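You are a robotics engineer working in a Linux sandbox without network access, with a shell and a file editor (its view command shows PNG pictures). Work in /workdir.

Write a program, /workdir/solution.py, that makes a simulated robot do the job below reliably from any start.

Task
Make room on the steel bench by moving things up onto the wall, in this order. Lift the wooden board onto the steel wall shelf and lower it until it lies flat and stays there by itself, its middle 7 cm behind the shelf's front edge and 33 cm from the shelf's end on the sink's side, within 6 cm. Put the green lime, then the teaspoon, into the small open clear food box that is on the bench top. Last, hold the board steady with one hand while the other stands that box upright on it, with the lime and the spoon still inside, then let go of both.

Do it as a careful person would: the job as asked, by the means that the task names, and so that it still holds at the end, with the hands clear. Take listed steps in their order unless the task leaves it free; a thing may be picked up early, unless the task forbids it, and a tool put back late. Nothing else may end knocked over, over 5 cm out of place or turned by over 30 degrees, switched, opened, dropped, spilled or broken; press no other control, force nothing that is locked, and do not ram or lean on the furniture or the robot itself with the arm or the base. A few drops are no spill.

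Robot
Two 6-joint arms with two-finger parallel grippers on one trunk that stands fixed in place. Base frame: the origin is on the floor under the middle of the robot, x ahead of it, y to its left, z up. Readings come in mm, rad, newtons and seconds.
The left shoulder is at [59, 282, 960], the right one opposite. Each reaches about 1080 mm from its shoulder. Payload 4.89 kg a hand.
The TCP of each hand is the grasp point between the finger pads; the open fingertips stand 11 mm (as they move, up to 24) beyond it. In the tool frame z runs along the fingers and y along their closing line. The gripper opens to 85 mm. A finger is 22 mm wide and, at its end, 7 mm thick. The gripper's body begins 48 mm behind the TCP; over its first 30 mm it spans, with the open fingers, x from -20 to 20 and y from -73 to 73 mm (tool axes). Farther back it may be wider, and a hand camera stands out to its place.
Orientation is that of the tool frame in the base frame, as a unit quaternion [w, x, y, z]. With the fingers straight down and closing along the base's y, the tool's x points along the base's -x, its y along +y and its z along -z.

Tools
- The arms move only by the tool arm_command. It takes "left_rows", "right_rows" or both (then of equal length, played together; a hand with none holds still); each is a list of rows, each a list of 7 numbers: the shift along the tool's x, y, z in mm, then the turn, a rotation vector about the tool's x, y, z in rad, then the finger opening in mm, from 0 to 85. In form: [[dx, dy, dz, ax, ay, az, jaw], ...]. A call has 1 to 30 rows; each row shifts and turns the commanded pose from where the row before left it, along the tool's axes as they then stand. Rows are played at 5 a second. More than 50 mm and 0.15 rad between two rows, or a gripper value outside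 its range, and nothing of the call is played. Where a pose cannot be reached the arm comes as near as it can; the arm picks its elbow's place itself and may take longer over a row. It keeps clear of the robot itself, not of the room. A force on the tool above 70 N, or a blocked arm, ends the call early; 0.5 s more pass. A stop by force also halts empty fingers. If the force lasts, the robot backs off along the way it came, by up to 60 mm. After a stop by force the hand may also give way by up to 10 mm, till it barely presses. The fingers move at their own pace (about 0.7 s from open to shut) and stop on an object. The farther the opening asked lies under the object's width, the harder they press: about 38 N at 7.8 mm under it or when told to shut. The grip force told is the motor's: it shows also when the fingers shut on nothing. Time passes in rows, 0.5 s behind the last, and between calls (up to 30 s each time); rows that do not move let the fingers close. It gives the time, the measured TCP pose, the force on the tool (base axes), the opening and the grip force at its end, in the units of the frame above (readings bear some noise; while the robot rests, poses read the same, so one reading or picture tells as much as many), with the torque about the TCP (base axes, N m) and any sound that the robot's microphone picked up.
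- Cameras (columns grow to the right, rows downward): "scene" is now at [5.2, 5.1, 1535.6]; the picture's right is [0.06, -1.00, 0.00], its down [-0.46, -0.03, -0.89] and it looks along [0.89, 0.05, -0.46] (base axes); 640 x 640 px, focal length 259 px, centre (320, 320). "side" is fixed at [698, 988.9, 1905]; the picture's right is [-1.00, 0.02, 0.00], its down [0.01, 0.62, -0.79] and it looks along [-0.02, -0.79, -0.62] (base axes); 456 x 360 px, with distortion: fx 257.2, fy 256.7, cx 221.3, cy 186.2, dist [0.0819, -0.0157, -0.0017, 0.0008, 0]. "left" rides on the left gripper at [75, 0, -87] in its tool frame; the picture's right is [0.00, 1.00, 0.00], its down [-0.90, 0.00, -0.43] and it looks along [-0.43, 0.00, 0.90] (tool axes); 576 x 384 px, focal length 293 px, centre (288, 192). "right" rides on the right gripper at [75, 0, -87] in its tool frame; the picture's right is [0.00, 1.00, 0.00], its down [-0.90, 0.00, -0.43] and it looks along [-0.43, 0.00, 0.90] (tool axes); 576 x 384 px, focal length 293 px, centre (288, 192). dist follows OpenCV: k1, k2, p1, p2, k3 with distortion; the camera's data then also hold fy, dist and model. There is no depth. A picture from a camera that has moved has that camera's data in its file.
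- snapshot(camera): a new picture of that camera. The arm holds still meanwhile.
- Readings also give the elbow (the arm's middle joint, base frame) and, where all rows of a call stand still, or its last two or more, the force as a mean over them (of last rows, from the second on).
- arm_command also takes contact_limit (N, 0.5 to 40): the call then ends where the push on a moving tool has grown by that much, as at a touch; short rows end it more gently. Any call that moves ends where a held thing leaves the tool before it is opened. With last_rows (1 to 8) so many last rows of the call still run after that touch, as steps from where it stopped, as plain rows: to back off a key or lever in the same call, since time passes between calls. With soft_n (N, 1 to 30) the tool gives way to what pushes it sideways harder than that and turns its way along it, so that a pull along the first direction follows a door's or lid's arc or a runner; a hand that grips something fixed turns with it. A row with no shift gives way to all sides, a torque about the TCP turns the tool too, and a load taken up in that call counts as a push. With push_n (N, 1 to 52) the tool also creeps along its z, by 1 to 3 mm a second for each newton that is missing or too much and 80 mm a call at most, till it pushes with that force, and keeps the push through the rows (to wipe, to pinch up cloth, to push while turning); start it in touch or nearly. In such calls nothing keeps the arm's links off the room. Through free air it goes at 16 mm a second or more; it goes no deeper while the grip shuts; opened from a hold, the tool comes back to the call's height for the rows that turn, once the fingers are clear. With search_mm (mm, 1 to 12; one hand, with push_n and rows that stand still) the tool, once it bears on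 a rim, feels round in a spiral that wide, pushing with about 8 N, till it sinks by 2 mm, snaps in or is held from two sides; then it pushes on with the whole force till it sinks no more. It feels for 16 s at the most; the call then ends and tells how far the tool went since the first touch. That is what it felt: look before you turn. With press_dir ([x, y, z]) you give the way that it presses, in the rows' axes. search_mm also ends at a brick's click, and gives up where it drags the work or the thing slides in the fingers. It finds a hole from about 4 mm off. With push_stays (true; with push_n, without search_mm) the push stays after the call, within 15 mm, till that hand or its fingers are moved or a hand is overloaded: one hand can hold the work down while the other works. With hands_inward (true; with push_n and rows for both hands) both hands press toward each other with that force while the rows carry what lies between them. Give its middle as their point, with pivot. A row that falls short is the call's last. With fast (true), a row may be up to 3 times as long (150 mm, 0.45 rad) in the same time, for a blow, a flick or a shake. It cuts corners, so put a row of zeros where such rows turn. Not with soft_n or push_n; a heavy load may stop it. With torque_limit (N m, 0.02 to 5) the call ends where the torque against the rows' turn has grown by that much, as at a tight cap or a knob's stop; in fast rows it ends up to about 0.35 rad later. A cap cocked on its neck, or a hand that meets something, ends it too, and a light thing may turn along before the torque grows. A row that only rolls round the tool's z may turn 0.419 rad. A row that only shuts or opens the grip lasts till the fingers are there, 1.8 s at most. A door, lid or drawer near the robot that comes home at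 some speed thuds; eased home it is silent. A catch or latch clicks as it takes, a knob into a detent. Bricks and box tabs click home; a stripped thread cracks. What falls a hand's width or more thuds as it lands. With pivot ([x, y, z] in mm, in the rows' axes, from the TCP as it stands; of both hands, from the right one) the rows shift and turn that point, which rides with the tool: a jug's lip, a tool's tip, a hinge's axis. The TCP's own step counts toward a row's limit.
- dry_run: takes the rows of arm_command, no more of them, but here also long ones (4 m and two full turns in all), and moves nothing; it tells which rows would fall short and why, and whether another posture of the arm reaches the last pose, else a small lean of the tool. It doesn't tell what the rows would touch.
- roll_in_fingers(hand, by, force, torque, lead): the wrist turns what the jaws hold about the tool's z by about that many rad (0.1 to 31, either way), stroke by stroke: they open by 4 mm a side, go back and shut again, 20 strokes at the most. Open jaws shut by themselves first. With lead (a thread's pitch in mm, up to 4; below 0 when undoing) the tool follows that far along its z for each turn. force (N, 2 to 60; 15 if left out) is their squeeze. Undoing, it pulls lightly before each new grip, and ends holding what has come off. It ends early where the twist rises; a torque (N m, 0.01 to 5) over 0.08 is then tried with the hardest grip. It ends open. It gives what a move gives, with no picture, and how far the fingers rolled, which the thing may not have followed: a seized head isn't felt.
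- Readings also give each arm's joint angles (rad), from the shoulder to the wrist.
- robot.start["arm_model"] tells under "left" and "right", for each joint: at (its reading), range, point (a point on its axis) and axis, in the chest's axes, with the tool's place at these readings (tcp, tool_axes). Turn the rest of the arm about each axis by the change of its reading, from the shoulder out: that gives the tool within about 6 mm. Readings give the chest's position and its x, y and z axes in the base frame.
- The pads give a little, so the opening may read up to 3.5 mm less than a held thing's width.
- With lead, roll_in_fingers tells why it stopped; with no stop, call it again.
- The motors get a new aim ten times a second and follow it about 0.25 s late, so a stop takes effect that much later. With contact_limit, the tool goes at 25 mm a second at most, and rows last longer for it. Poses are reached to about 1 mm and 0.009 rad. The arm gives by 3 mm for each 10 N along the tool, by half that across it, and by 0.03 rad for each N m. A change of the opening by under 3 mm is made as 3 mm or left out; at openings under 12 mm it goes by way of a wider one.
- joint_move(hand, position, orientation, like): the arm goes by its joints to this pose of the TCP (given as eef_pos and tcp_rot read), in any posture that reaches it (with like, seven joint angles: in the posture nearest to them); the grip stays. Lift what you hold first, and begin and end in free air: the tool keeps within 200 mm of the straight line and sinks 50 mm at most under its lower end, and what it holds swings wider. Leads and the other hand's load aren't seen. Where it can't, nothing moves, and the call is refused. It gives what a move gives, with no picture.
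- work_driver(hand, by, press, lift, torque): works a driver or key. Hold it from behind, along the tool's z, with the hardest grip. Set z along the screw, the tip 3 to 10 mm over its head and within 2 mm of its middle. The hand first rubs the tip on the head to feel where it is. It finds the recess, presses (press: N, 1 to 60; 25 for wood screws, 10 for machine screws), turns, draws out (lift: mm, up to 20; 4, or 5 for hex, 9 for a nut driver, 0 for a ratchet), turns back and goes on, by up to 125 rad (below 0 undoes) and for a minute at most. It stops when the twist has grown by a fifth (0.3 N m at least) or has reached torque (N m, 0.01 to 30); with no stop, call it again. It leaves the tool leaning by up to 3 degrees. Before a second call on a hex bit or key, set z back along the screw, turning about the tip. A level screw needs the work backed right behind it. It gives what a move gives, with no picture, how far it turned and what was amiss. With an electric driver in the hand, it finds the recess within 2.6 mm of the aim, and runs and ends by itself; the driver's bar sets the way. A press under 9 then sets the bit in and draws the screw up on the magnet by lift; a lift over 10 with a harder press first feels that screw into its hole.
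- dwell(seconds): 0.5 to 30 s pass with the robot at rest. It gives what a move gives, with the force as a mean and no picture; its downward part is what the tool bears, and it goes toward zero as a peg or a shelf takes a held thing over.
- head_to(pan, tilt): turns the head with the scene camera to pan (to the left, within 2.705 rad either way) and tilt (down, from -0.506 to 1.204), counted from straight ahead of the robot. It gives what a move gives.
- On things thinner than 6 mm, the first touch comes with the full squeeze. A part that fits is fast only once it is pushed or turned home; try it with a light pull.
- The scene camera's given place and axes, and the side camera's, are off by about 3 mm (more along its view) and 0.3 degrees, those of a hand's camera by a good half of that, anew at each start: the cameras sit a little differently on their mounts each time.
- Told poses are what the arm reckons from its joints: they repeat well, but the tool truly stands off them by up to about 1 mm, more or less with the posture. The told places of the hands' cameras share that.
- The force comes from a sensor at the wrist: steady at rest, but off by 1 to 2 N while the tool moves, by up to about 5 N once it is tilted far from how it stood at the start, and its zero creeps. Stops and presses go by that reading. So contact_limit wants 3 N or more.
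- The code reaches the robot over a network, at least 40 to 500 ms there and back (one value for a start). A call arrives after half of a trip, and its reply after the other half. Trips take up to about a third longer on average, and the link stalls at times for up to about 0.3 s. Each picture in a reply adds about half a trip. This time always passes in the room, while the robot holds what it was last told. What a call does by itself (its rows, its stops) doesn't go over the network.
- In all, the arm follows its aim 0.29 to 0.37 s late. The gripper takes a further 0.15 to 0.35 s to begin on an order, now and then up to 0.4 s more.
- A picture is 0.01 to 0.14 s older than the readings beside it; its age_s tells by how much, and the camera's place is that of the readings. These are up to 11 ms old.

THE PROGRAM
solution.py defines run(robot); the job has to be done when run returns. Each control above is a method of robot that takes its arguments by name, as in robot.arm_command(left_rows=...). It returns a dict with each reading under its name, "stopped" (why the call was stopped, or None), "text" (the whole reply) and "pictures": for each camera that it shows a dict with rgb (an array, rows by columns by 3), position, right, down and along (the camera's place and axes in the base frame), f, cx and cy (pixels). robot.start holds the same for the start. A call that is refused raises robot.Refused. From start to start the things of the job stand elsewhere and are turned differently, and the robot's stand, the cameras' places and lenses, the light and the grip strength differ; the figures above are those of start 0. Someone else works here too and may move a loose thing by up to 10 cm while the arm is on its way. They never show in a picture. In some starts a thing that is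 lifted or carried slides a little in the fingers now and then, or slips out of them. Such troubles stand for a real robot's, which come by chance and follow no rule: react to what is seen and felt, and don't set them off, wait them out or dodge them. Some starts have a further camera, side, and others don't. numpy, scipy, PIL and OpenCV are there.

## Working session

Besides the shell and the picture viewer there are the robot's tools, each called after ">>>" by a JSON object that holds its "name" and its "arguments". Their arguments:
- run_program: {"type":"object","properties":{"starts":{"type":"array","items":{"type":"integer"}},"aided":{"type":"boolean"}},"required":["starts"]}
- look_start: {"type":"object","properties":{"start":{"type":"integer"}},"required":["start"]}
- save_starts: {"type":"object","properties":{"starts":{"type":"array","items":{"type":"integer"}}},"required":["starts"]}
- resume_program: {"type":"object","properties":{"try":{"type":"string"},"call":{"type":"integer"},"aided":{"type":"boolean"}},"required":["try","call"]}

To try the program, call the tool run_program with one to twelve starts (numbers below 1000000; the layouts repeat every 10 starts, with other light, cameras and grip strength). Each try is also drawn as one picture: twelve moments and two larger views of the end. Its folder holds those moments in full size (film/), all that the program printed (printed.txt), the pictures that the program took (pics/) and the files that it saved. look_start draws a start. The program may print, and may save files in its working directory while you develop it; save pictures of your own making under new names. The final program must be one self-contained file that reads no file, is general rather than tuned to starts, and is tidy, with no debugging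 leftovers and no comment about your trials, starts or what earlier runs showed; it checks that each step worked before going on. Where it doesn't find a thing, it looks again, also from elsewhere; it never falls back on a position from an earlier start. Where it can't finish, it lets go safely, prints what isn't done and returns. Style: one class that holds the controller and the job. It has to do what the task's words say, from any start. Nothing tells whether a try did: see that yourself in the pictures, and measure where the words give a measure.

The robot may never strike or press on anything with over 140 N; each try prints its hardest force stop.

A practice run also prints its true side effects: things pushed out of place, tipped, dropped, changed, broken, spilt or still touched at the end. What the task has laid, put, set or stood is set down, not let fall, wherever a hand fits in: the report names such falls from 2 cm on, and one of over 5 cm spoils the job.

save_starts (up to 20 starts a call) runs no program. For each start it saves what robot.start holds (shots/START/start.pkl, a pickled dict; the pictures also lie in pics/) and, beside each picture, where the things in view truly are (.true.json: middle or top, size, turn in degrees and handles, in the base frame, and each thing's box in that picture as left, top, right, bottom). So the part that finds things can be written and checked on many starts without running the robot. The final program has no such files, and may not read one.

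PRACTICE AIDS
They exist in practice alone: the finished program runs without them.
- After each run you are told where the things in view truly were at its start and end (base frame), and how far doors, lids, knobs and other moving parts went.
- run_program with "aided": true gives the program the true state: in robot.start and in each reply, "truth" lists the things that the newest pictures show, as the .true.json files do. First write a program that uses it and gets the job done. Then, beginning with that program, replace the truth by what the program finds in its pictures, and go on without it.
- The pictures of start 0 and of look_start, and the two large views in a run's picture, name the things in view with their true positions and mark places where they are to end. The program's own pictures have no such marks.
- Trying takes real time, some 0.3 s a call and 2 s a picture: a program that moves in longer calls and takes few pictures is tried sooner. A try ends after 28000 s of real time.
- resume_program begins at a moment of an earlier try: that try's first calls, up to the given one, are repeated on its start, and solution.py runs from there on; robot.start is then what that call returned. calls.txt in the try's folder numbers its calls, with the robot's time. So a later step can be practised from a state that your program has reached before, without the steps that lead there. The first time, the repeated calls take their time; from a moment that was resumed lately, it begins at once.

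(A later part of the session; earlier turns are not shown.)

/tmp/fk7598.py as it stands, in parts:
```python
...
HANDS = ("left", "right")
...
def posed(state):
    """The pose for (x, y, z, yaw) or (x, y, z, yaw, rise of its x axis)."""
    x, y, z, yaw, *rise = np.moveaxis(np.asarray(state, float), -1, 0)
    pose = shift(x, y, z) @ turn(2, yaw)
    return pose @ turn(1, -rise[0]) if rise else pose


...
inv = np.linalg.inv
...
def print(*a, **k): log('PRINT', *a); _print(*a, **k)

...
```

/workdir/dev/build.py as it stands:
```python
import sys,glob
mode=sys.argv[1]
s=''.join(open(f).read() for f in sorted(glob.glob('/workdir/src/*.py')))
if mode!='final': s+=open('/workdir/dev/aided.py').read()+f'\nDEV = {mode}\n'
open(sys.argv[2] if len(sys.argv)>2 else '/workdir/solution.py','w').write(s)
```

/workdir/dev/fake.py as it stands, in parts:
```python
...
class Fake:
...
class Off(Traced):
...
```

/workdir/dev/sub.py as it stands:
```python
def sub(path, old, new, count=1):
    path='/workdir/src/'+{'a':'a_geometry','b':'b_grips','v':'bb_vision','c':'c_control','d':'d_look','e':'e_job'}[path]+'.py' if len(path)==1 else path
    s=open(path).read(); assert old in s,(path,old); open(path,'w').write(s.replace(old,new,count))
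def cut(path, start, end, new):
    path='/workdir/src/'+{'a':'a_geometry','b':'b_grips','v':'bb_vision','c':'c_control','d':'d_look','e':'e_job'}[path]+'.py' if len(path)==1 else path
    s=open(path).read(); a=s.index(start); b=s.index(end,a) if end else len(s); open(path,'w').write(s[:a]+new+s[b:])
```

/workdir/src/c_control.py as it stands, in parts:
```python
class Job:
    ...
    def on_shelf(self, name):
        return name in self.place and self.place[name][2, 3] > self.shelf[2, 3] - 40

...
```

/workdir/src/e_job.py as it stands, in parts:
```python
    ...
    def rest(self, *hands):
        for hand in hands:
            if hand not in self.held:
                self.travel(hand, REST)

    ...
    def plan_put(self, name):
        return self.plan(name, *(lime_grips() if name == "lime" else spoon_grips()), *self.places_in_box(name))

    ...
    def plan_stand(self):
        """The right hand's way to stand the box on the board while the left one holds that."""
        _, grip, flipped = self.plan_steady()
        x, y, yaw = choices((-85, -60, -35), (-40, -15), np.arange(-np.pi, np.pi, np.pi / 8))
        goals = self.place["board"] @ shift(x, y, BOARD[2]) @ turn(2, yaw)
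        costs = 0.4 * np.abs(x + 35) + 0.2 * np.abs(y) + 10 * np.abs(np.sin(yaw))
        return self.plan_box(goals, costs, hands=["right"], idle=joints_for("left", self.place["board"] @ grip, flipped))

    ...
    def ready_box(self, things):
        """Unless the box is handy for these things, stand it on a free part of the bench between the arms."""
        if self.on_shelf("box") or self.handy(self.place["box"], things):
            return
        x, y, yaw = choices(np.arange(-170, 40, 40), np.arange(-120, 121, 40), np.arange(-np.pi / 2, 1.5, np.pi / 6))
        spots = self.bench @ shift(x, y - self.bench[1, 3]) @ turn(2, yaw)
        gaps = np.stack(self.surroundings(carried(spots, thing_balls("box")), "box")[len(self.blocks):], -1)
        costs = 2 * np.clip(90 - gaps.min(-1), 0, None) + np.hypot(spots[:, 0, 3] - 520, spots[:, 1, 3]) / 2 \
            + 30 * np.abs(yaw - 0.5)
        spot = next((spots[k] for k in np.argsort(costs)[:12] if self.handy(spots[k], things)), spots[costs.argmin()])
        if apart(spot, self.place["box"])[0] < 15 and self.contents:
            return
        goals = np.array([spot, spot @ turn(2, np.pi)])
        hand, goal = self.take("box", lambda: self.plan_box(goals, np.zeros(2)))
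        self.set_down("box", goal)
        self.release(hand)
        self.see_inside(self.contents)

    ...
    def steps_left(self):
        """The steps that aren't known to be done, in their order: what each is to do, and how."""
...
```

```bash
cd /workdir; cat > /tmp/t.py <<'E'
import sys
N=list(map(int,sys.argv[1:])); __name__='m'
exec(open('/workdir/dev/fake.py').read())
os.makedirs(f'/tmp/fake/x{N[0]}',exist_ok=True); os.chdir(f'/tmp/fake/x{N[0]}'); SEED=0
for n in N:
    r=Fake(n); j=Off(r)
    for _ in range(3):
        if not j.on_shelf('board') if j.surveyed else True: j.steps_left()[0][1]()
    j.rest(*HANDS); P=dict(j.place)
    for x,y in ((480,-40),(520,0),(560,-80)):
        out=[]
        for yaw in (-1.05,-0.5,0,0.5,1.05):
            j.place=dict(P); j.contents={}; b=j.place['box']=posed([x,y,900,yaw]); cs=[]
            for nm in ('lime','spoon'):
                c,h,f,g_,goal=j.plan_put(nm); cs.append(int(min(c,999)))
                if goal is None: break
                j.contents[nm]=inv(b)@goal; del j.place[nm]
            cs.append(int(min(j.plan_stand()[0],999))); out.append(cs)
        print(n,x,y,out,flush=True)
E
export OMP_NUM_THREADS=1; python /tmp/t.py 4 6 2 9 > /tmp/o1.txt & python /tmp/t.py 3 8 5 7 > /tmp/o2.txt; wait; cat /tmp/o1.txt /tmp/o2.txt
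```

```text
4 480 -40 [[59, 165, 72], [63, 157, 85], [64, 154, 95], [60, 154, 132], [59, 155, 103]]
4 520 0 [[59, 165, 84], [63, 158, 86], [64, 155, 95], [61, 154, 165], [59, 154, 103]]
4 560 -80 [[60, 166, 66], [64, 158, 99], [63, 154, 95], [60, 154, 138], [58, 154, 103]]
6 480 -40 [[59, 152, 82], [61, 184, 97], [64, 172, 100], [63, 163, 106], [59, 157, 106]]
6 520 0 [[59, 152, 82], [61, 186, 96], [64, 174, 100], [63, 164, 164], [60, 158, 106]]
6 560 -80 [[59, 155, 78], [61, 184, 98], [66, 173, 99], [62, 163, 126], [59, 157, 104]]
2 480 -40 [[63, 164, 71], [63, 158, 84], [60, 155, 95], [59, 152, 126], [58, 154, 103]]
2 520 0 [[62, 164, 87], [63, 159, 97], [60, 155, 95], [59, 152, 126], [60, 155, 102]]
2 560 -80 [[64, 176, 63], [62, 159, 96], [59, 155, 94], [58, 152, 120], [59, 154, 103]]
9 480 -40 [[108, 157, 98], [105, 180, 101], [105, 190, 112], [104, 179, 123], [106, 168, 111]]
9 520 0 [[109, 158, 97], [105, 178, 100], [105, 187, 116], [104, 181, 189], [106, 169, 111]]
9 560 -80 [[108, 159, 98], [105, 180, 102], [104, 189, 113], [104, 180, 189], [106, 169, 111]]
3 480 -40 [[61, 164, 73], [62, 163, 84], [60, 171, 95], [58, 188, 145], [58, 177, 101]]
3 520 0 [[61, 165, 73], [63, 163, 85], [60, 171, 95], [59, 186, 166], [58, 179, 103]]
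3 560 -80 [[62, 167, 70], [62, 168, 96], [60, 178, 95], [58, 187, 155], [58, 178, 103]]
8 480 -40 [[59, 159, 77], [58, 188, 85], [60, 190, 90], [62, 178, 113], [64, 168, 103]]
8 520 0 [[59, 160, 77], [58, 186, 87], [59, 192, 97], [62, 180, 167], [65, 169, 103]]
8 560 -80 [[59, 158, 73], [59, 187, 96], [60, 191, 97], [63, 179, 157], [63, 168, 103]]
5 480 -40 [[61, 181, 72], [66, 198, 86], [61, 210, 95], [59, 198, 126], [58, 190, 103]]
5 520 0 [[61, 182, 84], [66, 209, 92], [62, 212, 95], [59, 200, 165], [58, 192, 103]]
5 560 -80 [[61, 181, 70], [64, 201, 96], [61, 211, 95], [59, 199, 138], [58, 191, 103]]
7 480 -40 [[60, 196, 68], [63, 171, 85], [63, 171, 95], [60, 175, 132], [59, 182, 103]]
7 520 0 [[59, 195, 79], [63, 171, 86], [64, 171, 95], [60, 174, 165], [59, 181, 103]]
7 560 -80 [[60, 210, 67], [65, 171, 99], [62, 171, 95], [60, 174, 138], [58, 181, 103]]
```

```bash
cd /workdir; python - <<'E'
exec(open('dev/sub.py').read())
sub('e','30 * np.abs(yaw - 0.5)','30 * np.abs(yaw + 1.0)')
E
dev/fakes | grep -v Done; for n in 0 1 2 3 4 5 6 7 8 9; do awk '/^stand_box/{f=1} f' /tmp/fake/log$n.txt | grep "plan box" | tail -1 | cut -c1-200; done; SEED=1 dev/fakes | grep -v Done
```

```text
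0 ok clock 546.8 cpu 39.0 takes 3 mishaps 0 views 28 jumps 0 missed 0
1 ok clock 545.5 cpu 29.9 takes 3 mishaps 0 views 28 jumps 0 missed 0
2 ok clock 717.6 cpu 38.6 takes 4 mishaps 0 views 32 jumps 0 missed 0
3 ok clock 673.6 cpu 26.6 takes 4 mishaps 0 views 30 jumps 0 missed 0
4 ok clock 618.4 cpu 25.8 takes 4 mishaps 0 views 30 jumps 0 missed 0
5 ok clock 646.5 cpu 46.3 takes 4 mishaps 0 views 30 jumps 0 missed 0
6 ok clock 690.4 cpu 28.9 takes 4 mishaps 0 views 30 jumps 0 missed 0
7 ok clock 653.0 cpu 27.7 takes 4 mishaps 0 views 30 jumps 0 missed 0
8 ok clock 639.4 cpu 25.4 takes 4 mishaps 0 views 30 jumps 0 missed 0
9 ok clock 666.8 cpu 19.6 takes 4 mishaps 0 views 30 jumps 0 missed 0
 plan box 136.22 right False grip [ -9.6 -42.   59. ] z [ 0.87  0.07 -0.49] x [ 0.5  -0.13  0.86] goal [ 835. -165. 1432.    0.    0.] cpu 0.38
 plan box 74.07 right False grip [ 8.4 42.  59. ] z [-0.68 -0.11 -0.72] x [-0.73  0.1   0.67] goal [ 635.   -115.   1432.      2.75    0.  ] cpu 0.27
 plan box 75.48 right False grip [ 8.4 42.  59. ] z [-0.56 -0.12 -0.82] x [-0.83  0.08  0.56] goal [ 585.   -115.   1432.     -3.14    0.  ] cpu 0.29
 plan box 73.31 right False grip [ -8.4 -42.   59. ] z [ 0.68  0.11 -0.72] x [ 0.73 -0.1   0.67] goal [ 635.  -65. 1432.    0.    0.] cpu 0.28
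 plan box 71.76 right False grip [ 8.4 42.  59. ] z [-0.68 -0.11 -0.72] x [-0.73  0.1   0.67] goal [ 635.   -115.   1432.      2.75    0.  ] cpu 0.28
 plan box 80.4 right False grip [ -8.4 -42.   59. ] z [ 0.68  0.11 -0.72] x [ 0.73 -0.1   0.67] goal [ 635.   -115.   1432.     -0.39    0.  ] cpu 0.42
 plan box 82.47 right False grip [ 8.4 42.  59. ] z [-0.78 -0.09 -0.61] x [-0.62  0.12  0.77] goal [ 735.   -115.   1432.     -3.14    0.  ] cpu 0.27
 plan box 74.71 right False grip [ 8.4 42.  59. ] z [-0.78 -0.09 -0.61] x [-0.62  0.12  0.77] goal [ 635.   -115.   1432.      2.75    0.  ] cpu 0.27
 plan box 77.07 right False grip [ 8.4 42.  59. ] z [-0.68 -0.11 -0.72] x [-0.73  0.1   0.67] goal [ 685.   -115.   1432.     -3.14    0.  ] cpu 0.32
 plan box 98.29 right False grip [ -8.4 -42.   59. ] z [ 0.87  0.07 -0.49] x [ 0.5  -0.13  0.86] goal [ 835.   -240.   1432.     -0.39    0.  ] cpu 0.26
0 ok clock 550.8 cpu 19.1 takes 3 mishaps 0 views 30 jumps 0 missed 0
1 ok clock 582.7 cpu 26.6 takes 3 mishaps 0 views 30 jumps 0 missed 0
Mishap: there is no place from which the board could be lifted.
Mishap: there is no place from which the board could be lifted.
Mishap: there is no place from which the board could be lifted.
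Mishap: there is no place from which the board could be lifted.
Mishap: there is no place from which the board could be lifted.
Mishap: there is no place from which the board could be lifted.
Mishap: there is no place from which the board could be lifted.
Mishap: there is no place from which the board could be lifted.
Mishap: there is no place from which the board could be lifted.
Mishap: there is no place from which the board could be lifted.
Mishap: there is no place from which the board could be lifted.
Mishap: there is no place from which the board could be lifted.
Mishap: there is no place from which the board could be lifted.
Mishap: there is no place from which the board could be lifted.
Not done: lay the board in its place on the shelf; put the lime into the box; put the teaspoon into the box; stand the box on the board.
2 ok clock 526.2 cpu 41.3 takes 0 mishaps 14 views 70 jumps 0 missed 0
3 ok clock 674.6 cpu 28.0 takes 4 mishaps 0 views 30 jumps 0 missed 0
4 ok clock 632.9 cpu 44.0 takes 4 mishaps 0 views 30 jumps 0 missed 0
5 ok clock 654.4 cpu 32.1 takes 4 mishaps 0 views 30 jumps 0 missed 0
6 ok clock 635.3 cpu 23.1 takes 4 mishaps 0 views 30 jumps 0 missed 0
7 ok clock 646.8 cpu 26.6 takes 4 mishaps 0 views 30 jumps 0 missed 0
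8 ok clock 668.0 cpu 28.5 takes 4 mishaps 0 views 30 jumps 0 missed 0
9 ok clock 675.3 cpu 31.4 takes 4 mishaps 0 views 30 jumps 0 missed 0
```

```bash
cd /workdir; python dev/build.py Recorded; python -c "import ast;ast.parse(open('solution.py').read())"
```

```text
(no output)
```

>>> {"name": "run_program", "arguments": {"starts": [160,161,162,163,164,165,166,167,168,169,172,174], "aided": true}}

```text
start 160: the program ran to its end; ended at 1007 s after 307 calls; force stops 0; side effects: none; picture: runs/021_start160/film.png
truly, at the start (base frame, mm): wooden board middle [660.0, -167.0, 911.0], turned 180.0 degrees; wall shelf top top [996.0, 20.0, 1410.0], turned -90.0 degrees; lime middle [663.0, -390.0, 923.0], turned -137.0 degrees; food box middle [675.0, 69.0, 930.0], turned -30.0 degrees; teaspoon middle [651.0, 523.0, 907.0], turned -11.0 degrees; board top [660.0, -167.0, 922.0], turned 180.0 degrees; blender speed dial middle [805.0, 470.0, 985.0], turned to 0.0 degrees (shut 0.0, open 120.0); blender lid middle [898.0, 470.0, 1262.0], turned -90.0 degrees; blender jug middle [898.0, 445.0, 1153.0], turned -90.0 degrees
truly, at the end (base frame, mm): wooden board middle [915.0, -142.0, 1421.0], turned -178.0 degrees; wall shelf top top [996.0, 20.0, 1410.0], turned -90.0 degrees; lime middle [816.0, -178.0, 1459.0], turned 140.0 degrees; food box middle [830.0, -161.0, 1462.0], turned -133.0 degrees; teaspoon middle [837.0, -161.0, 1470.0], turned 62.0 degrees; board top [915.0, -142.0, 1432.0], turned -178.0 degrees
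truly, parts that move: blender speed dial turns from 0 (shut) to 120 (open) degrees: 0 at the start, 0 to 0 on the way, 0 at the end; blender drive turns from 0 (shut) to 180 (open) degrees: -0 at the start, -0 to -0 on the way, -0 at the end
Mishap: the spoon isn't to be seen.
Done.

start 161: the program ran to its end; ended at 1505 s after 453 calls; force stops 0; side effects: none; picture: runs/021_start161/film.png
truly, at the start (base frame, mm): wooden board middle [410.0, -117.0, 911.0], turned 180.0 degrees; wall shelf top top [746.0, 70.0, 1410.0], turned -90.0 degrees; lime middle [407.0, -376.0, 923.0], turned -113.0 degrees; food box middle [470.0, 118.0, 930.0], turned 136.0 degrees; teaspoon middle [421.0, 521.0, 907.0], turned -24.0 degrees; board top [410.0, -117.0, 922.0], turned 180.0 degrees; blender lid middle [648.0, 520.0, 1262.0], turned -90.0 degrees; blender jug middle [648.0, 495.0, 1153.0], turned -90.0 degrees; chilli jar middle [698.0, 260.0, 1460.0], turned -69.0 degrees; paprika jar middle [698.0, 330.0, 1460.0], turned -76.0 degrees; pestle middle [675.0, 174.0, 994.0], turned -94.0 degrees; oregano jar middle [698.0, 400.0, 1460.0], turned -83.0 degrees; blender drive middle [648.0, 520.0, 1046.0], turned to -0.0 degrees (shut 0.0, open 180.0); lid middle [698.0, 260.0, 1504.0], turned -69.0 degrees; lid middle [698.0, 330.0, 1504.0], turned -76.0 degrees; blender speed dial middle [555.0, 520.0, 985.0], turned to 0.0 degrees (shut 0.0, open 120.0)
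truly, at the end (base frame, mm): wooden board middle [672.0, -99.0, 1421.0], turned 180.0 degrees; wall shelf top top [746.0, 70.0, 1410.0], turned -90.0 degrees; lime middle [610.0, -107.0, 1459.0], turned -105.0 degrees; food box middle [632.0, -115.0, 1462.0], turned 158.0 degrees; teaspoon middle [634.0, -117.0, 1471.0], turned -21.0 degrees; board top [672.0, -99.0, 1432.0], turned 180.0 degrees; blender speed dial middle [555.0, 520.0, 985.0], turned to 0.0 degrees (shut 0.0, open 120.0); blender jug middle [648.0, 495.0, 1153.0], turned -90.0 degrees; blender lid middle [648.0, 520.0, 1262.0], turned -90.0 degrees; pestle middle [675.0, 174.0, 994.0], turned -94.0 degrees
truly, parts that move: blender drive turns from 0 (shut) to 180 (open) degrees: -0 at the start, -0 to -0 on the way, -0 at the end; blender speed dial turns from 0 (shut) to 120 (open) degrees: 0 at the start, 0 to 0 on the way, 0 at the end
Mishap: the spoon isn't to be seen.
Mishap: the spoon isn't to be seen.
Mishap: the spoon isn't to be seen.
ading['clock'] > 1500: raise KeyError('dev clock cap')
                                     ^^^^^^^^^^^^^^^^^^^^^^^^^^^^^^^
KeyError: 'dev clock cap'

start 162: the program ran to its end; ended at 1004 s after 318 calls; force stops 0; side effects: none; picture: runs/021_start162/film.png
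truly, at the start (base frame, mm): wooden board middle [360.0, -117.0, 911.0], turned 180.0 degrees; wall shelf top top [696.0, 70.0, 1410.0], turned -90.0 degrees; lime middle [547.0, -421.0, 923.0], turned -88.0 degrees; food box middle [332.0, 157.0, 930.0], turned 75.0 degrees; teaspoon middle [406.0, 460.0, 907.0], turned -75.0 degrees; board top [360.0, -117.0, 922.0], turned 180.0 degrees; blender lid middle [598.0, 520.0, 1262.0], turned -90.0 degrees; blender jug middle [598.0, 495.0, 1153.0], turned -90.0 degrees; chilli jar middle [648.0, 260.0, 1460.0], turned -69.0 degrees; paprika jar middle [648.0, 330.0, 1460.0], turned -76.0 degrees; pestle middle [625.0, 174.0, 994.0], turned -94.0 degrees; blender speed dial middle [505.0, 520.0, 985.0], turned to 0.0 degrees (shut 0.0, open 120.0); oregano jar middle [648.0, 400.0, 1460.0], turned -83.0 degrees; blender drive middle [598.0, 520.0, 1046.0], turned to -0.0 degrees (shut 0.0, open 180.0); lid middle [648.0, 260.0, 1504.0], turned -69.0 degrees; lid middle [648.0, 330.0, 1504.0], turned -76.0 degrees
truly, at the end (base frame, mm): wooden board middle [622.0, -99.0, 1421.0], turned -178.0 degrees; wall shelf top top [696.0, 70.0, 1410.0], turned -90.0 degrees; lime middle [568.0, -115.0, 1459.0], turned 67.0 degrees; food box middle [591.0, -114.0, 1462.0], turned 180.0 degrees; teaspoon middle [598.0, -109.0, 1471.0], turned -17.0 degrees; board top [622.0, -99.0, 1432.0], turned -178.0 degrees; blender lid middle [598.0, 520.0, 1262.0], turned -90.0 degrees; blender jug middle [598.0, 495.0, 1153.0], turned -90.0 degrees; blender speed dial middle [505.0, 520.0, 985.0], turned to 0.0 degrees (shut 0.0, open 120.0); blender drive middle [598.0, 520.0, 1046.0], turned to -0.0 degrees (shut 0.0, open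 180.0); cumin jar middle [648.0, 470.0, 1460.0], turned -90.0 degrees; blender middle [598.0, 520.0, 975.0], turned -90.0 degrees; oregano jar middle [648.0, 400.0, 1460.0], turned -83.0 degrees; lid middle [648.0, 470.0, 1504.0], turned -90.0 degrees; paprika jar middle [648.0, 330.0, 1460.0], turned -76.0 degrees; lid middle [648.0, 400.0, 1504.0], turned -83.0 degrees
truly, parts that move: blender speed dial turns from 0 (shut) to 120 (open) degrees: 0 at the start, 0 to 0 on the way, 0 at the end; blender drive turns from 0 (shut) to 180 (open) degrees: -0 at the start, -0 to -0 on the way, -0 at the end
Mishap: the spoon isn't in the box.
Done.

start 163: the program ran to its end; ended at 1394 s after 440 calls; force stops 0; side effects: none; picture: runs/021_start163/film.png
truly, at the start (base frame, mm): wooden board middle [410.0, -67.0, 911.0], turned 180.0 degrees; wall shelf top top [746.0, 120.0, 1410.0], turned -90.0 degrees; lime middle [386.0, -347.0, 923.0], turned -73.0 degrees; food box middle [339.0, 427.0, 930.0], turned -80.0 degrees; teaspoon middle [508.0, 358.0, 907.0], turned 81.0 degrees; board top [410.0, -67.0, 922.0], turned 180.0 degrees; chilli jar middle [698.0, 310.0, 1460.0], turned -69.0 degrees; pestle middle [675.0, 224.0, 994.0], turned -94.0 degrees; paprika jar middle [698.0, 380.0, 1460.0], turned -76.0 degrees; blender lid middle [648.0, 570.0, 1262.0], turned -90.0 degrees; blender jug middle [648.0, 545.0, 1153.0], turned -90.0 degrees; lid middle [698.0, 310.0, 1504.0], turned -69.0 degrees; oregano jar middle [698.0, 450.0, 1460.0], turned -83.0 degrees; mortar middle [672.0, 190.0, 945.0], turned -120.0 degrees; lid middle [698.0, 380.0, 1504.0], turned -76.0 degrees; blender drive middle [648.0, 570.0, 1046.0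], turned to -0.0 degrees (shut 0.0, open 180.0)
truly, at the end (base frame, mm): wooden board middle [670.0, -50.0, 1421.0], turned -179.0 degrees; wall shelf top top [746.0, 120.0, 1410.0], turned -90.0 degrees; lime middle [611.0, -65.0, 1459.0], turned 83.0 degrees; food box middle [634.0, -63.0, 1462.0], turned 1.0 degrees; teaspoon middle [641.0, -54.0, 1470.0], turned -7.0 degrees; board top [670.0, -50.0, 1432.0], turned -179.0 degrees; blender lid middle [648.0, 570.0, 1262.0], turned -90.0 degrees; blender jug middle [648.0, 545.0, 1153.0], turned -90.0 degrees; blender speed dial middle [555.0, 570.0, 985.0], turned to 0.0 degrees (shut 0.0, open 120.0); blender middle [648.0, 570.0, 975.0], turned -90.0 degrees; cumin jar middle [698.0, 520.0, 1460.0], turned -90.0 degrees; oregano jar middle [698.0, 450.0, 1460.0], turned -83.0 degrees; paprika jar middle [698.0, 380.0, 1460.0], turned -76.0 degrees; lid middle [698.0, 520.0, 1504.0], turned -90.0 degrees; lid middle [698.0, 450.0, 1504.0], turned -83.0 degrees
truly, parts that move: blender drive turns from 0 (shut) to 180 (open) degrees: -0 at the start, -0 to -0 on the way, -0 at the end; blender speed dial turns from 0 (shut) to 120 (open) degrees: 0 at the start, 0 to 0 on the way, 0 at the end
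Mishap: the spoon isn't to be seen.
Mishap: the spoon isn't to be seen.
Done.

start 164: the program ran to its end; ended at 1013 s after 319 calls; force stops 0; side effects: none; picture: runs/021_start164/film.png
truly, at the start (base frame, mm): wooden board middle [410.0, -117.0, 911.0], turned 180.0 degrees; wall shelf top top [746.0, 70.0, 1410.0], turned -90.0 degrees; lime middle [560.0, -446.0, 923.0], turned -57.0 degrees; food box middle [557.0, 372.0, 930.0], turned -177.0 degrees; teaspoon middle [481.0, 157.0, 907.0], turned -129.0 degrees; board top [410.0, -117.0, 922.0], turned 180.0 degrees; blender lid middle [648.0, 520.0, 1262.0], turned -90.0 degrees; blender jug middle [648.0, 495.0, 1153.0], turned -90.0 degrees; chilli jar middle [698.0, 260.0, 1460.0], turned -69.0 degrees; paprika jar middle [698.0, 330.0, 1460.0], turned -76.0 degrees; pestle middle [675.0, 174.0, 994.0], turned -94.0 degrees; oregano jar middle [698.0, 400.0, 1460.0], turned -83.0 degrees; blender drive middle [648.0, 520.0, 1046.0], turned to -0.0 degrees (shut 0.0, open 180.0); lid middle [698.0, 260.0, 1504.0], turned -69.0 degrees; lid middle [698.0, 330.0, 1504.0], turned -76.0 degrees; blender speed dial middle [555.0, 520.0, 985.0], turned to 0.0 degrees (shut 0.0, open 120.0)
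truly, at the end (base frame, mm): wooden board middle [668.0, -94.0, 1421.0], turned -180.0 degrees; wall shelf top top [746.0, 70.0, 1410.0], turned -90.0 degrees; lime middle [616.0, -94.0, 1459.0], turned 64.0 degrees; food box middle [635.0, -108.0, 1462.0], turned 157.0 degrees; teaspoon middle [643.0, -102.0, 1471.0], turned -18.0 degrees; board top [668.0, -94.0, 1432.0], turned -180.0 degrees; blender lid middle [648.0, 520.0, 1262.0], turned -90.0 degrees; blender jug middle [648.0, 495.0, 1153.0], turned -90.0 degrees; blender speed dial middle [555.0, 520.0, 985.0], turned to 0.0 degrees (shut 0.0, open 120.0); blender middle [648.0, 520.0, 975.0], turned -90.0 degrees; cumin jar middle [698.0, 470.0, 1460.0], turned -90.0 degrees; oregano jar middle [698.0, 400.0, 1460.0], turned -83.0 degrees; lid middle [698.0, 470.0, 1504.0], turned -90.0 degrees; paprika jar middle [698.0, 330.0, 1460.0], turned -76.0 degrees; lid middle [698.0, 400.0, 1504.0], turned -83.0 degrees
truly, parts that move: blender drive turns from 0 (shut) to 180 (open) degrees: -0 at the start, -0 to -0 on the way, -0 at the end; blender speed dial turns from 0 (shut) to 120 (open) degrees: 0 at the start, 0 to 0 on the way, 0 at the end
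Mishap: the spoon isn't to be seen.
Done.

start 165: the program ran to its end; ended at 1501 s after 462 calls; force stops 0; side effects: none; picture: runs/021_start165/film.png
truly, at the start (base frame, mm): wooden board middle [410.0, -117.0, 911.0], turned 180.0 degrees; wall shelf top top [746.0, 70.0, 1410.0], turned -90.0 degrees; lime middle [331.0, -505.0, 923.0], turned 79.0 degrees; food box middle [464.0, 240.0, 930.0], turned 16.0 degrees; teaspoon middle [646.0, 355.0, 907.0], turned 35.0 degrees; board top [410.0, -117.0, 922.0], turned 180.0 degrees; blender lid middle [648.0, 520.0, 1262.0], turned -90.0 degrees; blender jug middle [648.0, 495.0, 1153.0], turned -90.0 degrees; chilli jar middle [698.0, 260.0, 1460.0], turned -69.0 degrees; paprika jar middle [698.0, 330.0, 1460.0], turned -76.0 degrees; pestle middle [675.0, 174.0, 994.0], turned -94.0 degrees; oregano jar middle [698.0, 400.0, 1460.0], turned -83.0 degrees; blender drive middle [648.0, 520.0, 1046.0], turned to -0.0 degrees (shut 0.0, open 180.0); lid middle [698.0, 260.0, 1504.0], turned -69.0 degrees; lid middle [698.0, 330.0, 1504.0], turned -76.0 degrees; blender speed dial middle [555.0, 520.0, 985.0], turned to 0.0 degrees (shut 0.0, open 120.0)
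truly, at the end (base frame, mm): wooden board middle [667.0, -101.0, 1421.0], turned 179.0 degrees; wall shelf top top [746.0, 70.0, 1410.0], turned -90.0 degrees; lime middle [495.0, 17.0, 927.0], turned -164.0 degrees; food box middle [507.0, -4.0, 930.0], turned -60.0 degrees; teaspoon middle [508.0, -3.0, 940.0], turned -61.0 degrees; board top [667.0, -101.0, 1432.0], turned 179.0 degrees; mortar middle [672.0, 140.0, 945.0], turned -120.0 degrees; blender lid middle [648.0, 520.0, 1262.0], turned -90.0 degrees; pestle middle [675.0, 174.0, 994.0], turned -94.0 degrees; blender jug middle [648.0, 495.0, 1153.0], turned -90.0 degrees; hot sauce bottle middle [778.0, -30.0, 991.0], turned -90.0 degrees; blender speed dial middle [555.0, 520.0, 985.0], turned to 0.0 degrees (shut 0.0, open 120.0); blender middle [648.0, 520.0, 975.0], turned -90.0 degrees; cumin jar middle [698.0, 470.0, 1460.0], turned -90.0 degrees; oregano jar middle [698.0, 400.0, 1460.0], turned -83.0 degrees; lid middle [760.0, -290.0, 918.0], turned 90.0 degrees
truly, parts that move: blender drive turns from 0 (shut) to 180 (open) degrees: -0 at the start, -0 to -0 on the way, -0 at the end; blender speed dial turns from 0 (shut) to 120 (open) degrees: 0 at the start, 0 to 0 on the way, 0 at the end
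Mishap: the spoon isn't to be seen.
Mishap: the spoon isn't to be seen.
Mishap: the spoon isn't to be seen.
ading['clock'] > 1500: raise KeyError('dev clock cap')
                                     ^^^^^^^^^^^^^^^^^^^^^^^^^^^^^^^
KeyError: 'dev clock cap'

start 166: the program ran to its end; ended at 1085 s after 342 calls; force stops 0; side effects: none; picture: runs/021_start166/film.png
truly, at the start (base frame, mm): wooden board middle [510.0, -117.0, 911.0], turned 180.0 degrees; wall shelf top top [846.0, 70.0, 1410.0], turned -90.0 degrees; lime middle [498.0, -439.0, 923.0], turned 140.0 degrees; food box middle [475.0, 281.0, 930.0], turned 64.0 degrees; teaspoon middle [515.0, 486.0, 907.0], turned 11.0 degrees; board top [510.0, -117.0, 922.0], turned 180.0 degrees; blender lid middle [748.0, 520.0, 1262.0], turned -90.0 degrees; blender jug middle [748.0, 495.0, 1153.0], turned -90.0 degrees; chilli jar middle [798.0, 260.0, 1460.0], turned -69.0 degrees; paprika jar middle [798.0, 330.0, 1460.0], turned -76.0 degrees; blender speed dial middle [655.0, 520.0, 985.0], turned to 0.0 degrees (shut 0.0, open 120.0); pestle middle [775.0, 174.0, 994.0], turned -94.0 degrees; oregano jar middle [798.0, 400.0, 1460.0], turned -83.0 degrees; lid middle [798.0, 260.0, 1504.0], turned -69.0 degrees; lid middle [798.0, 330.0, 1504.0], turned -76.0 degrees; cumin jar middle [798.0, 470.0, 1460.0], turned -90.0 degrees
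truly, at the end (base frame, mm): wooden board middle [765.0, -93.0, 1421.0], turned -178.0 degrees; wall shelf top top [846.0, 70.0, 1410.0], turned -90.0 degrees; lime middle [704.0, -100.0, 1459.0], turned -112.0 degrees; food box middle [727.0, -110.0, 1462.0], turned 160.0 degrees; teaspoon middle [733.0, -110.0, 1470.0], turned -21.0 degrees; board top [765.0, -93.0, 1432.0], turned -178.0 degrees; blender lid middle [748.0, 520.0, 1262.0], turned -90.0 degrees; blender speed dial middle [655.0, 520.0, 985.0], turned to 0.0 degrees (shut 0.0, open 120.0); blender jug middle [748.0, 495.0, 1153.0], turned -90.0 degrees
truly, parts that move: blender speed dial turns from 0 (shut) to 120 (open) degrees: 0 at the start, 0 to 0 on the way, 0 at the end; blender drive turns from 0 (shut) to 180 (open) degrees: -0 at the start, -0 to -0 on the way, -0 at the end
Mishap: the spoon isn't to be seen.
Done.

start 167: the program ran to its end; ended at 879 s after 259 calls; force stops 0; side effects: none; picture: runs/021_start167/film.png
truly, at the start (base frame, mm): wooden board middle [410.0, -117.0, 911.0], turned 180.0 degrees; wall shelf top top [746.0, 70.0, 1410.0], turned -90.0 degrees; lime middle [566.0, -315.0, 923.0], turned -45.0 degrees; food box middle [476.0, 176.0, 930.0], turned 179.0 degrees; teaspoon middle [490.0, 471.0, 907.0], turned -135.0 degrees; board top [410.0, -117.0, 922.0], turned 180.0 degrees; blender lid middle [648.0, 520.0, 1262.0], turned -90.0 degrees; blender jug middle [648.0, 495.0, 1153.0], turned -90.0 degrees; chilli jar middle [698.0, 260.0, 1460.0], turned -69.0 degrees; paprika jar middle [698.0, 330.0, 1460.0], turned -76.0 degrees; pestle middle [675.0, 174.0, 994.0], turned -94.0 degrees; oregano jar middle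 [698.0, 400.0, 1460.0], turned -83.0 degrees; blender drive middle [648.0, 520.0, 1046.0], turned to -0.0 degrees (shut 0.0, open 180.0); lid middle [698.0, 260.0, 1504.0], turned -69.0 degrees; lid middle [698.0, 330.0, 1504.0], turned -76.0 degrees; blender speed dial middle [555.0, 520.0, 985.0], turned to 0.0 degrees (shut 0.0, open 120.0)
truly, at the end (base frame, mm): wooden board middle [668.0, -94.0, 1421.0], turned -180.0 degrees; wall shelf top top [746.0, 70.0, 1410.0], turned -90.0 degrees; lime middle [613.0, -104.0, 1459.0], turned 62.0 degrees; food box middle [635.0, -111.0, 1462.0], turned 158.0 degrees; teaspoon middle [648.0, -100.0, 1467.0], turned -41.0 degrees; board top [668.0, -94.0, 1432.0], turned -180.0 degrees; blender lid middle [648.0, 520.0, 1262.0], turned -90.0 degrees; blender jug middle [648.0, 495.0, 1153.0], turned -90.0 degrees; blender speed dial middle [555.0, 520.0, 985.0], turned to 0.0 degrees (shut 0.0, open 120.0); blender middle [648.0, 520.0, 975.0], turned -90.0 degrees; cumin jar middle [698.0, 470.0, 1460.0], turned -90.0 degrees; oregano jar middle [698.0, 400.0, 1460.0], turned -83.0 degrees; lid middle [698.0, 470.0, 1504.0], turned -90.0 degrees; paprika jar middle [698.0, 330.0, 1460.0], turned -76.0 degrees; lid middle [698.0, 400.0, 1504.0], turned -83.0 degrees
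truly, parts that move: blender drive turns from 0 (shut) to 180 (open) degrees: -0 at the start, -0 to -0 on the way, -0 at the end; blender speed dial turns from 0 (shut) to 120 (open) degrees: 0 at the start, 0 to 0 on the way, 0 at the end
Done.

start 168: the program ran to its end; ended at 778 s after 248 calls; force stops 0; side effects: none; picture: runs/021_start168/film.png
truly, at the start (base frame, mm): wooden board middle [460.0, -117.0, 911.0], turned 180.0 degrees; wall shelf top top [796.0, 70.0, 1410.0], turned -90.0 degrees; lime middle [448.0, -447.0, 923.0], turned -2.0 degrees; food box middle [467.0, 367.0, 930.0], turned -146.0 degrees; teaspoon middle [693.0, 327.0, 907.0], turned 26.0 degrees; board top [460.0, -117.0, 922.0], turned 180.0 degrees; blender lid middle [698.0, 520.0, 1262.0], turned -90.0 degrees; blender jug middle [698.0, 495.0, 1153.0], turned -90.0 degrees; chilli jar middle [748.0, 260.0, 1460.0], turned -69.0 degrees; paprika jar middle [748.0, 330.0, 1460.0], turned -76.0 degrees; pestle middle [725.0, 174.0, 994.0], turned -94.0 degrees; oregano jar middle [748.0, 400.0, 1460.0], turned -83.0 degrees; blender drive middle [698.0, 520.0, 1046.0], turned to -0.0 degrees (shut 0.0, open 180.0); blender speed dial middle [605.0, 520.0, 985.0], turned to 0.0 degrees (shut 0.0, open 120.0); lid middle [748.0, 260.0, 1504.0], turned -69.0 degrees; lid middle [748.0, 330.0, 1504.0], turned -76.0 degrees
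truly, at the end (base frame, mm): wooden board middle [720.0, -96.0, 1421.0], turned -180.0 degrees; wall shelf top top [796.0, 70.0, 1410.0], turned -90.0 degrees; lime middle [666.0, -99.0, 1459.0], turned 78.0 degrees; food box middle [688.0, -109.0, 1462.0], turned 157.0 degrees; teaspoon middle [692.0, -112.0, 1470.0], turned -19.0 degrees; board top [720.0, -96.0, 1432.0], turned -180.0 degrees; blender lid middle [698.0, 520.0, 1262.0], turned -90.0 degrees; blender speed dial middle [605.0, 520.0, 985.0], turned to 0.0 degrees (shut 0.0, open 120.0); blender jug middle [698.0, 495.0, 1153.0], turned -90.0 degrees; blender middle [698.0, 520.0, 975.0], turned -90.0 degrees; cumin jar middle [748.0, 470.0, 1460.0], turned -90.0 degrees
truly, parts that move: blender drive turns from 0 (shut) to 180 (open) degrees: -0 at the start, -0 to -0 on the way, -0 at the end; blender speed dial turns from 0 (shut) to 120 (open) degrees: 0 at the start, 0 to 0 on the way, 0 at the end
Done.

start 169: the program ran to its end; ended at 829 s after 263 calls; force stops 0; side effects: none; picture: runs/021_start169/film.png
truly, at the start (base frame, mm): wooden board middle [610.0, -217.0, 911.0], turned 180.0 degrees; wall shelf top top [946.0, -30.0, 1410.0], turned -90.0 degrees; lime middle [856.0, -431.0, 923.0], turned 59.0 degrees; food box middle [626.0, 183.0, 930.0], turned 37.0 degrees; teaspoon middle [614.0, 433.0, 907.0], turned 53.0 degrees; board top [610.0, -217.0, 922.0], turned 180.0 degrees; blender lid middle [848.0, 420.0, 1262.0], turned -90.0 degrees; blender speed dial middle [755.0, 420.0, 985.0], turned to 0.0 degrees (shut 0.0, open 120.0); blender jug middle [848.0, 395.0, 1153.0], turned -90.0 degrees; blender drive middle [848.0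, 420.0, 1046.0], turned to -0.0 degrees (shut 0.0, open 180.0); blender middle [848.0, 420.0, 975.0], turned -90.0 degrees; oregano jar middle [898.0, 300.0, 1460.0], turned -83.0 degrees; paprika jar middle [898.0, 230.0, 1460.0], turned -76.0 degrees
truly, at the end (base frame, mm): wooden board middle [869.0, -195.0, 1421.0], turned -179.0 degrees; wall shelf top top [946.0, -30.0, 1410.0], turned -90.0 degrees; lime middle [813.0, -228.0, 1459.0], turned 79.0 degrees; food box middle [834.0, -237.0, 1462.0], turned -21.0 degrees; teaspoon middle [832.0, -242.0, 1471.0], turned -15.0 degrees; board top [869.0, -195.0, 1432.0], turned -179.0 degrees
truly, parts that move: blender speed dial turns from 0 (shut) to 120 (open) degrees: 0 at the start, 0 to 0 on the way, 0 at the end; blender drive turns from 0 (shut) to 180 (open) degrees: -0 at the start, -0 to -0 on the way, -0 at the end
Done.

start 172: the program ran to its end; ended at 1503 s after 502 calls; force stops 0; side effects: none; picture: runs/021_start172/film.png
truly, at the start (base frame, mm): wooden board middle [360.0, -117.0, 911.0], turned 180.0 degrees; wall shelf top top [696.0, 70.0, 1410.0], turned -90.0 degrees; lime middle [547.0, -421.0, 923.0], turned -88.0 degrees; food box middle [332.0, 157.0, 930.0], turned 75.0 degrees; teaspoon middle [406.0, 460.0, 907.0], turned -75.0 degrees; board top [360.0, -117.0, 922.0], turned 180.0 degrees; blender lid middle [598.0, 520.0, 1262.0], turned -90.0 degrees; blender jug middle [598.0, 495.0, 1153.0], turned -90.0 degrees; chilli jar middle [648.0, 260.0, 1460.0], turned -69.0 degrees; paprika jar middle [648.0, 330.0, 1460.0], turned -76.0 degrees; pestle middle [625.0, 174.0, 994.0], turned -94.0 degrees; blender speed dial middle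 [505.0, 520.0, 985.0], turned to 0.0 degrees (shut 0.0, open 120.0); oregano jar middle [648.0, 400.0, 1460.0], turned -83.0 degrees; blender drive middle [598.0, 520.0, 1046.0], turned to -0.0 degrees (shut 0.0, open 180.0); lid middle [648.0, 260.0, 1504.0], turned -69.0 degrees; lid middle [648.0, 330.0, 1504.0], turned -76.0 degrees
truly, at the end (base frame, mm): wooden board middle [617.0, -99.0, 1421.0], turned 180.0 degrees; wall shelf top top [696.0, 70.0, 1410.0], turned -90.0 degrees; lime middle [570.0, -101.0, 1460.0], turned 54.0 degrees; food box middle [583.0, -113.0, 1462.0], turned 158.0 degrees; teaspoon middle [591.0, -113.0, 1472.0], turned -31.0 degrees; board top [617.0, -99.0, 1432.0], turned 180.0 degrees; blender lid middle [598.0, 520.0, 1262.0], turned -90.0 degrees; blender jug middle [598.0, 495.0, 1153.0], turned -90.0 degrees; blender speed dial middle [505.0, 520.0, 985.0], turned to 0.0 degrees (shut 0.0, open 120.0); cumin jar middle [648.0, 470.0, 1460.0], turned -90.0 degrees; blender middle [598.0, 520.0, 975.0], turned -90.0 degrees; oregano jar middle [648.0, 400.0, 1460.0], turned -83.0 degrees; lid middle [648.0, 470.0, 1504.0], turned -90.0 degrees; paprika jar middle [648.0, 330.0, 1460.0], turned -76.0 degrees; lid middle [648.0, 400.0, 1504.0], turned -83.0 degrees; lid middle [648.0, 330.0, 1504.0], turned -76.0 degrees
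truly, parts that move: blender speed dial turns from 0 (shut) to 120 (open) degrees: 0 at the start, 0 to 0 on the way, 0 at the end; blender drive turns from 0 (shut) to 180 (open) degrees: -0 at the start, -0 to -0 on the way, -0 at the end
Mishap: the fingers didn't find the board where it was.
Mishap: no hand can take the spoon where it has to go.
Mishap: the lime isn't to be seen.
ading['clock'] > 1500: raise KeyError('dev clock cap')
                                     ^^^^^^^^^^^^^^^^^^^^^^^^^^^^^^^
KeyError: 'dev clock cap'

start 174: the program ran to its end; ended at 942 s after 294 calls; force stops 0; side effects: none; picture: runs/021_start174/film.png
truly, at the start (base frame, mm): wooden board middle [410.0, -117.0, 911.0], turned 180.0 degrees; wall shelf top top [746.0, 70.0, 1410.0], turned -90.0 degrees; lime middle [560.0, -446.0, 923.0], turned -57.0 degrees; food box middle [557.0, 372.0, 930.0], turned -177.0 degrees; teaspoon middle [481.0, 157.0, 907.0], turned -129.0 degrees; board top [410.0, -117.0, 922.0], turned 180.0 degrees; blender lid middle [648.0, 520.0, 1262.0], turned -90.0 degrees; blender jug middle [648.0, 495.0, 1153.0], turned -90.0 degrees; chilli jar middle [698.0, 260.0, 1460.0], turned -69.0 degrees; paprika jar middle [698.0, 330.0, 1460.0], turned -76.0 degrees; pestle middle [675.0, 174.0, 994.0], turned -94.0 degrees; blender drive middle [648.0, 520.0, 1046.0], turned to -0.0 degrees (shut 0.0, open 180.0); lid middle [698.0, 260.0, 1504.0], turned -69.0 degrees; lid middle [698.0, 330.0, 1504.0], turned -76.0 degrees; blender speed dial middle [555.0, 520.0, 985.0], turned to 0.0 degrees (shut 0.0, open 120.0); lid middle [698.0, 400.0, 1504.0], turned -83.0 degrees
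truly, at the end (base frame, mm): wooden board middle [666.0, -106.0, 1421.0], turned 180.0 degrees; wall shelf top top [746.0, 70.0, 1410.0], turned -90.0 degrees; lime middle [607.0, -108.0, 1459.0], turned 51.0 degrees; food box middle [628.0, -120.0, 1462.0], turned 155.0 degrees; teaspoon middle [624.0, -139.0, 1462.0], turned -17.0 degrees; board top [666.0, -106.0, 1432.0], turned 180.0 degrees; blender lid middle [648.0, 520.0, 1262.0], turned -90.0 degrees; blender jug middle [648.0, 495.0, 1153.0], turned -90.0 degrees; blender speed dial middle [555.0, 520.0, 985.0], turned to 0.0 degrees (shut 0.0, open 120.0); blender middle [648.0, 520.0, 975.0], turned -90.0 degrees; cumin jar middle [698.0, 470.0, 1460.0], turned -90.0 degrees; oregano jar middle [698.0, 400.0, 1460.0], turned -83.0 degrees; lid middle [698.0, 470.0, 1504.0], turned -90.0 degrees; paprika jar middle [698.0, 330.0, 1460.0], turned -76.0 degrees; lid middle [698.0, 400.0, 1504.0], turned -83.0 degrees
truly, parts that move: blender drive turns from 0 (shut) to 180 (open) degrees: -0 at the start, -0 to -0 on the way, -0 at the end; blender speed dial turns from 0 (shut) to 120 (open) degrees: 0 at the start, 0 to 0 on the way, 0 at the end
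Mishap: the box met something on its way down.
Done.
```

```bash
cd /workdir; for s in 160 161 162 163 164 165 166 167 168 169 172 174; do echo "== $s"; awk '/^put_in_box spoon/{f=1} f' runs/021_start$s/log.txt | grep "inside spoon\|PRINT\|^stand_box" | sed 's/ inside spoon//; s/  */ /g; s/PRINT Mishap://' | tr '\n' ';' | cut -c1-700; echo; done
```

```text
== 160
 2 0.55 err [ 7 -2 0 1];stand_box; 2 0.16 err [4 1 0 4]; 2 0.19 err [-17 26 0 -39]; the spoon isn't to be seen.; 2 0.31 err [-16 24 0 -41];PRINT Done.;

== 161
 2 0.39 err [ 1 -1 0 -3];stand_box; 2 0.22 err [ 8 -21 0 11]; 2 0.2 err [-1 1 0 -1]; the spoon isn't to be seen.; 2 0.12 err [ 14 14 0 -26]; 2 0.21 err [ 1 0 0 -1]; the spoon isn't to be seen.; 2 0.14 err [ 2 -8 0 11]; 2 0.16 err [13 -2 0 -1]; the spoon isn't to be seen.; 2 0.19 err [12 -4 0 -8];PRINT ading['clock'] > 1500: raise KeyError('dev clock cap');

== 162
 2 0.35 err [ 4 7 0 -4]; 2 0.32 err [ 4 7 0 -4]; the spoon isn't in the box.; 2 0.37 err [ 3 9 0 -4];stand_box; 2 0.3 err [ 8 -2 0 2];PRINT Done.;

== 163
 2 0.35 err [8 7 0 0]; 2 0.4 err [ 9 10 0 0];stand_box; 2 0.13 err [ 2 -32 0 19]; the spoon isn't to be seen.; 2 0.14 err [ 2 -32 0 19]; the spoon isn't to be seen.; 2 0.29 err [ 9 8 0 -17];PRINT Done.;

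== 164
 2 0.46 err [ 7 6 0 -6];stand_box; 2 0.18 err [10 -4 0 8]; 2 0.19 err [-3 2 0 3]; the spoon isn't to be seen.; 2 0.32 err [ 4 -20 0 20];PRINT Done.;

== 165
 2 0.25 err [-11 -16 0 24]; 2 0.28 err [ -9 -14 0 24]; the spoon isn't to be seen.; 2 0.28 err [ -9 -14 0 24]; 2 0.28 err [-11 -16 0 24]; the spoon isn't to be seen.; 2 0.28 err [ 12 9 0 -19]; 2 0.27 err [ -9 -14 0 24]; the spoon isn't to be seen.; 2 0.27 err [-11 -16 0 24]; 2 0.28 err [ 12 9 0 -19];PRINT ading['clock'] > 1500: raise KeyError('dev clock cap');

== 166
 2 0.39 err [ 3 3 0 -6];stand_box; 2 0.21 err [10 -6 0 -5]; 2 0.22 err [ 9 -8 0 -5]; the spoon isn't to be seen.; 2 0.26 err [ 0 -18 0 24];PRINT Done.;

== 167
 2 0.38 err [ 8 5 0 -4];stand_box; 2 0.33 err [ 3 3 0 -5];PRINT Done.;

== 168
 2 0.38 err [-14 -7 0 22];stand_box; 2 0.36 err [ -1 -19 0 20];PRINT Done.;

== 169
 2 0.38 err [-4 2 0 1];stand_box; 2 0.21 err [ 6 -11 0 17]; 2 0.25 err [ 2 -12 0 17];PRINT Done.;

== 172
 2 0.45 err [ 9 5 0 -6];stand_box; 2 0.15 err [ 9 -3 0 8]; no hand can take the spoon where it has to go.; the lime isn't to be seen.;PRINT ading['clock'] > 1500: raise KeyError('dev clock cap');

== 174
 2 0.4 err [ 1 7 0 -7];stand_box; the box met something on its way down.; 2 0.57 err [-2 2 0 1];stand_box; 2 0.26 err [-11 5 0 10];PRINT Done.;
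```

```bash
cd /workdir; grep -B22 -A3 "PRINT Mishap" runs/021_start174/log.txt | dev/lg | cut -c1-200; echo; grep -v "^   t\| plan \|^ view" runs/021_start172/log.txt | dev/lg | cut -c1-150 | grep -B7 -A2 "PRINT"
```

```text
 pinch L 1.51 False [-118.02 103.07 11 ] z [ 0.48 -0.88 0 ] x [-0.88 -0.48 0 ]
 plan box 53.4 R False grip [ -8.02 -42 59 ] z [ 0.68 0.11 -0.72] x [ 0.73 -0.1 0.67] goal [ 630.94 -119.63 1429.7 -0.42 0 ] cpu 0.52
 t647.7 n6 R p[ 358 -514 1243.] F[-0.1, -1.3, -0.1] M[0.2, -0.02, 0.01] w28.1 g0.2
 t654.5 n28 R p[ 473 -334 1087.] F[-1.2, -2.6, 0.6] M[0.37, -0.14, 0.05] w28.1 g0.0
 t658.4 n15 R p[ 505 -51 1052.] F[-0.9, -3.7, 0.5] M[0.45, -0.07, 0.31] w28.1 g0.2
 t659.6 n2 R p[ 505 -51 1052.] F[-0.9, -3.6, 0.4] M[0.42, -0.09, 0.3] w28.1 g0.1
 t662.4 n8 R p[ 505 -51 1007.] F[-1.6, -2.7, 1.1] M[0.38, -0.08, 0.3] w28.1 g0.1
still_there box R
 view 39 R [ 486 -56 1120.] [ 0.28 -0.19 -0.94]
 match box 1 0.32 err [ 2 -1 0 0]
 t666.2 n8 R p[505 -52 962.] F[-1.9, -2.7, 1.4] M[0.41, -0.11, 0.33] w28.1 g0.1
still_there box R
 view 40 R [ 486 -56 1075.] [ 0.28 -0.19 -0.94]
 match box 1 0.35 err [-2 0 0 0]
close R box
 t669.7 n6 R p[505 -52 962.] F[-1.9, -2.2, 1.5] M[0.38, -0.06, 0.32] w7.6 g39.0
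 t672.7 n11 R p[ 505 -51 1011.] F[-0.8, -2.6, -1.0] M[0.31, 0.02, 0.23] w7.6 g38.9
carry box [ 630.94 -119.63 1479.7 -0.42 0 ]
 t685.0 n35 R p[ 241 -169 1551.] F[-1.2, -2.1, -0.6] M[0.17, -0.01, 0.21] w7.6 g38.9
 t689.8 n20 R p[ 606 -157 1540.] F[-1.4, -2.3, -0.3] M[0.22, 0.01, 0.25] w7.2 g39.0
lower box [ 630.94 -119.63 1429.7 -0.42 0 ]
 t692.6 n9 SHORT stopped in row 9 (R hand) CONTACT R p[ 605 -156 1506.] F[-2.0, -1.6, -1.2] M[0.14, -0.13, 0.21] w7.2 g39.1
PRINT Mishap: the box met something on its way down.
let_go
carry box [544.46 -37.63 950.52 -1.05 0 ]
 t700.7 n13 R p[ 561 -373 1520.] F[-0.2, -2.2, -1.0] M[0.19, 0.08, 0.22] w7.2 g39.2

 pinch R 99.06 True [-158.07 -3.02 11 ] z [0.88 0.48 0 ] x [ 0.48 -0.88 0 ]
 pinch L 47.55 False [ 9.11 111.29 11 ] z [ 0.72 -0.7 0 ] x [-0.7 -0.72 0 ]
pinch R [-158.07 -3.02 11 -1.07 0 ]
still_there board R
 fit board 2 0.9 err [3 2 0 0]
close R board
pinch L [ 9.11 111.29 11 -2.34 0 ]
PRINT Mishap: the fingers didn't find the board where it was.
let_go
lay_board_back [ 361.61 -101.97 898.98 -0 0 ]
--
 fit lime 2 0.74 err [ 2 2 -1 -2]
 inside spoon 2 0.15 err [ 9 -3 0 8]
locate spoon
 match spoon 6 0.45 err [ 154 669 0 -124]
put_in_box spoon
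ready_box
take spoon
PRINT Mishap: no hand can take the spoon where it has to go.
let_go
take_stock
--
locate box
 match box 2 0.17 err [-378 -234 0 -66]
 match box 6 0.23 err [-265 -354 0 22]
locate lime
 fit lime 6 0.0 err [ -62 174 -538 -54]
 fit lime 6 0.0 err [ -62 174 -538 -54]
 fit lime 6 0.0 err [ -62 174 -538 -54]
PRINT Mishap: the lime isn't to be seen.
let_go
take_stock
--
 return self.play(poses_at(part * part * (3 - 2 * part)), **options)
 ~~~~~~~~~^^^^^^^^^^^^^^^^^^^^^^^^^^^^^^^^^^^^^^^^^^^^^^^^^^^
 File "solution.py", line 1487, in play
 if self.reading['clock'] > 1500: raise KeyError('dev clock cap')
 ^^^^^^^^^^^^^^^^^^^^^^^^^^^^^^^
KeyError: 'dev clock cap'

PRINT ading['clock'] > 1500: raise KeyError('dev clock cap')
 ^^^^^^^^^^^^^^^^^^^^^^^^^^^^^^^
KeyError: 'dev clock cap'
```

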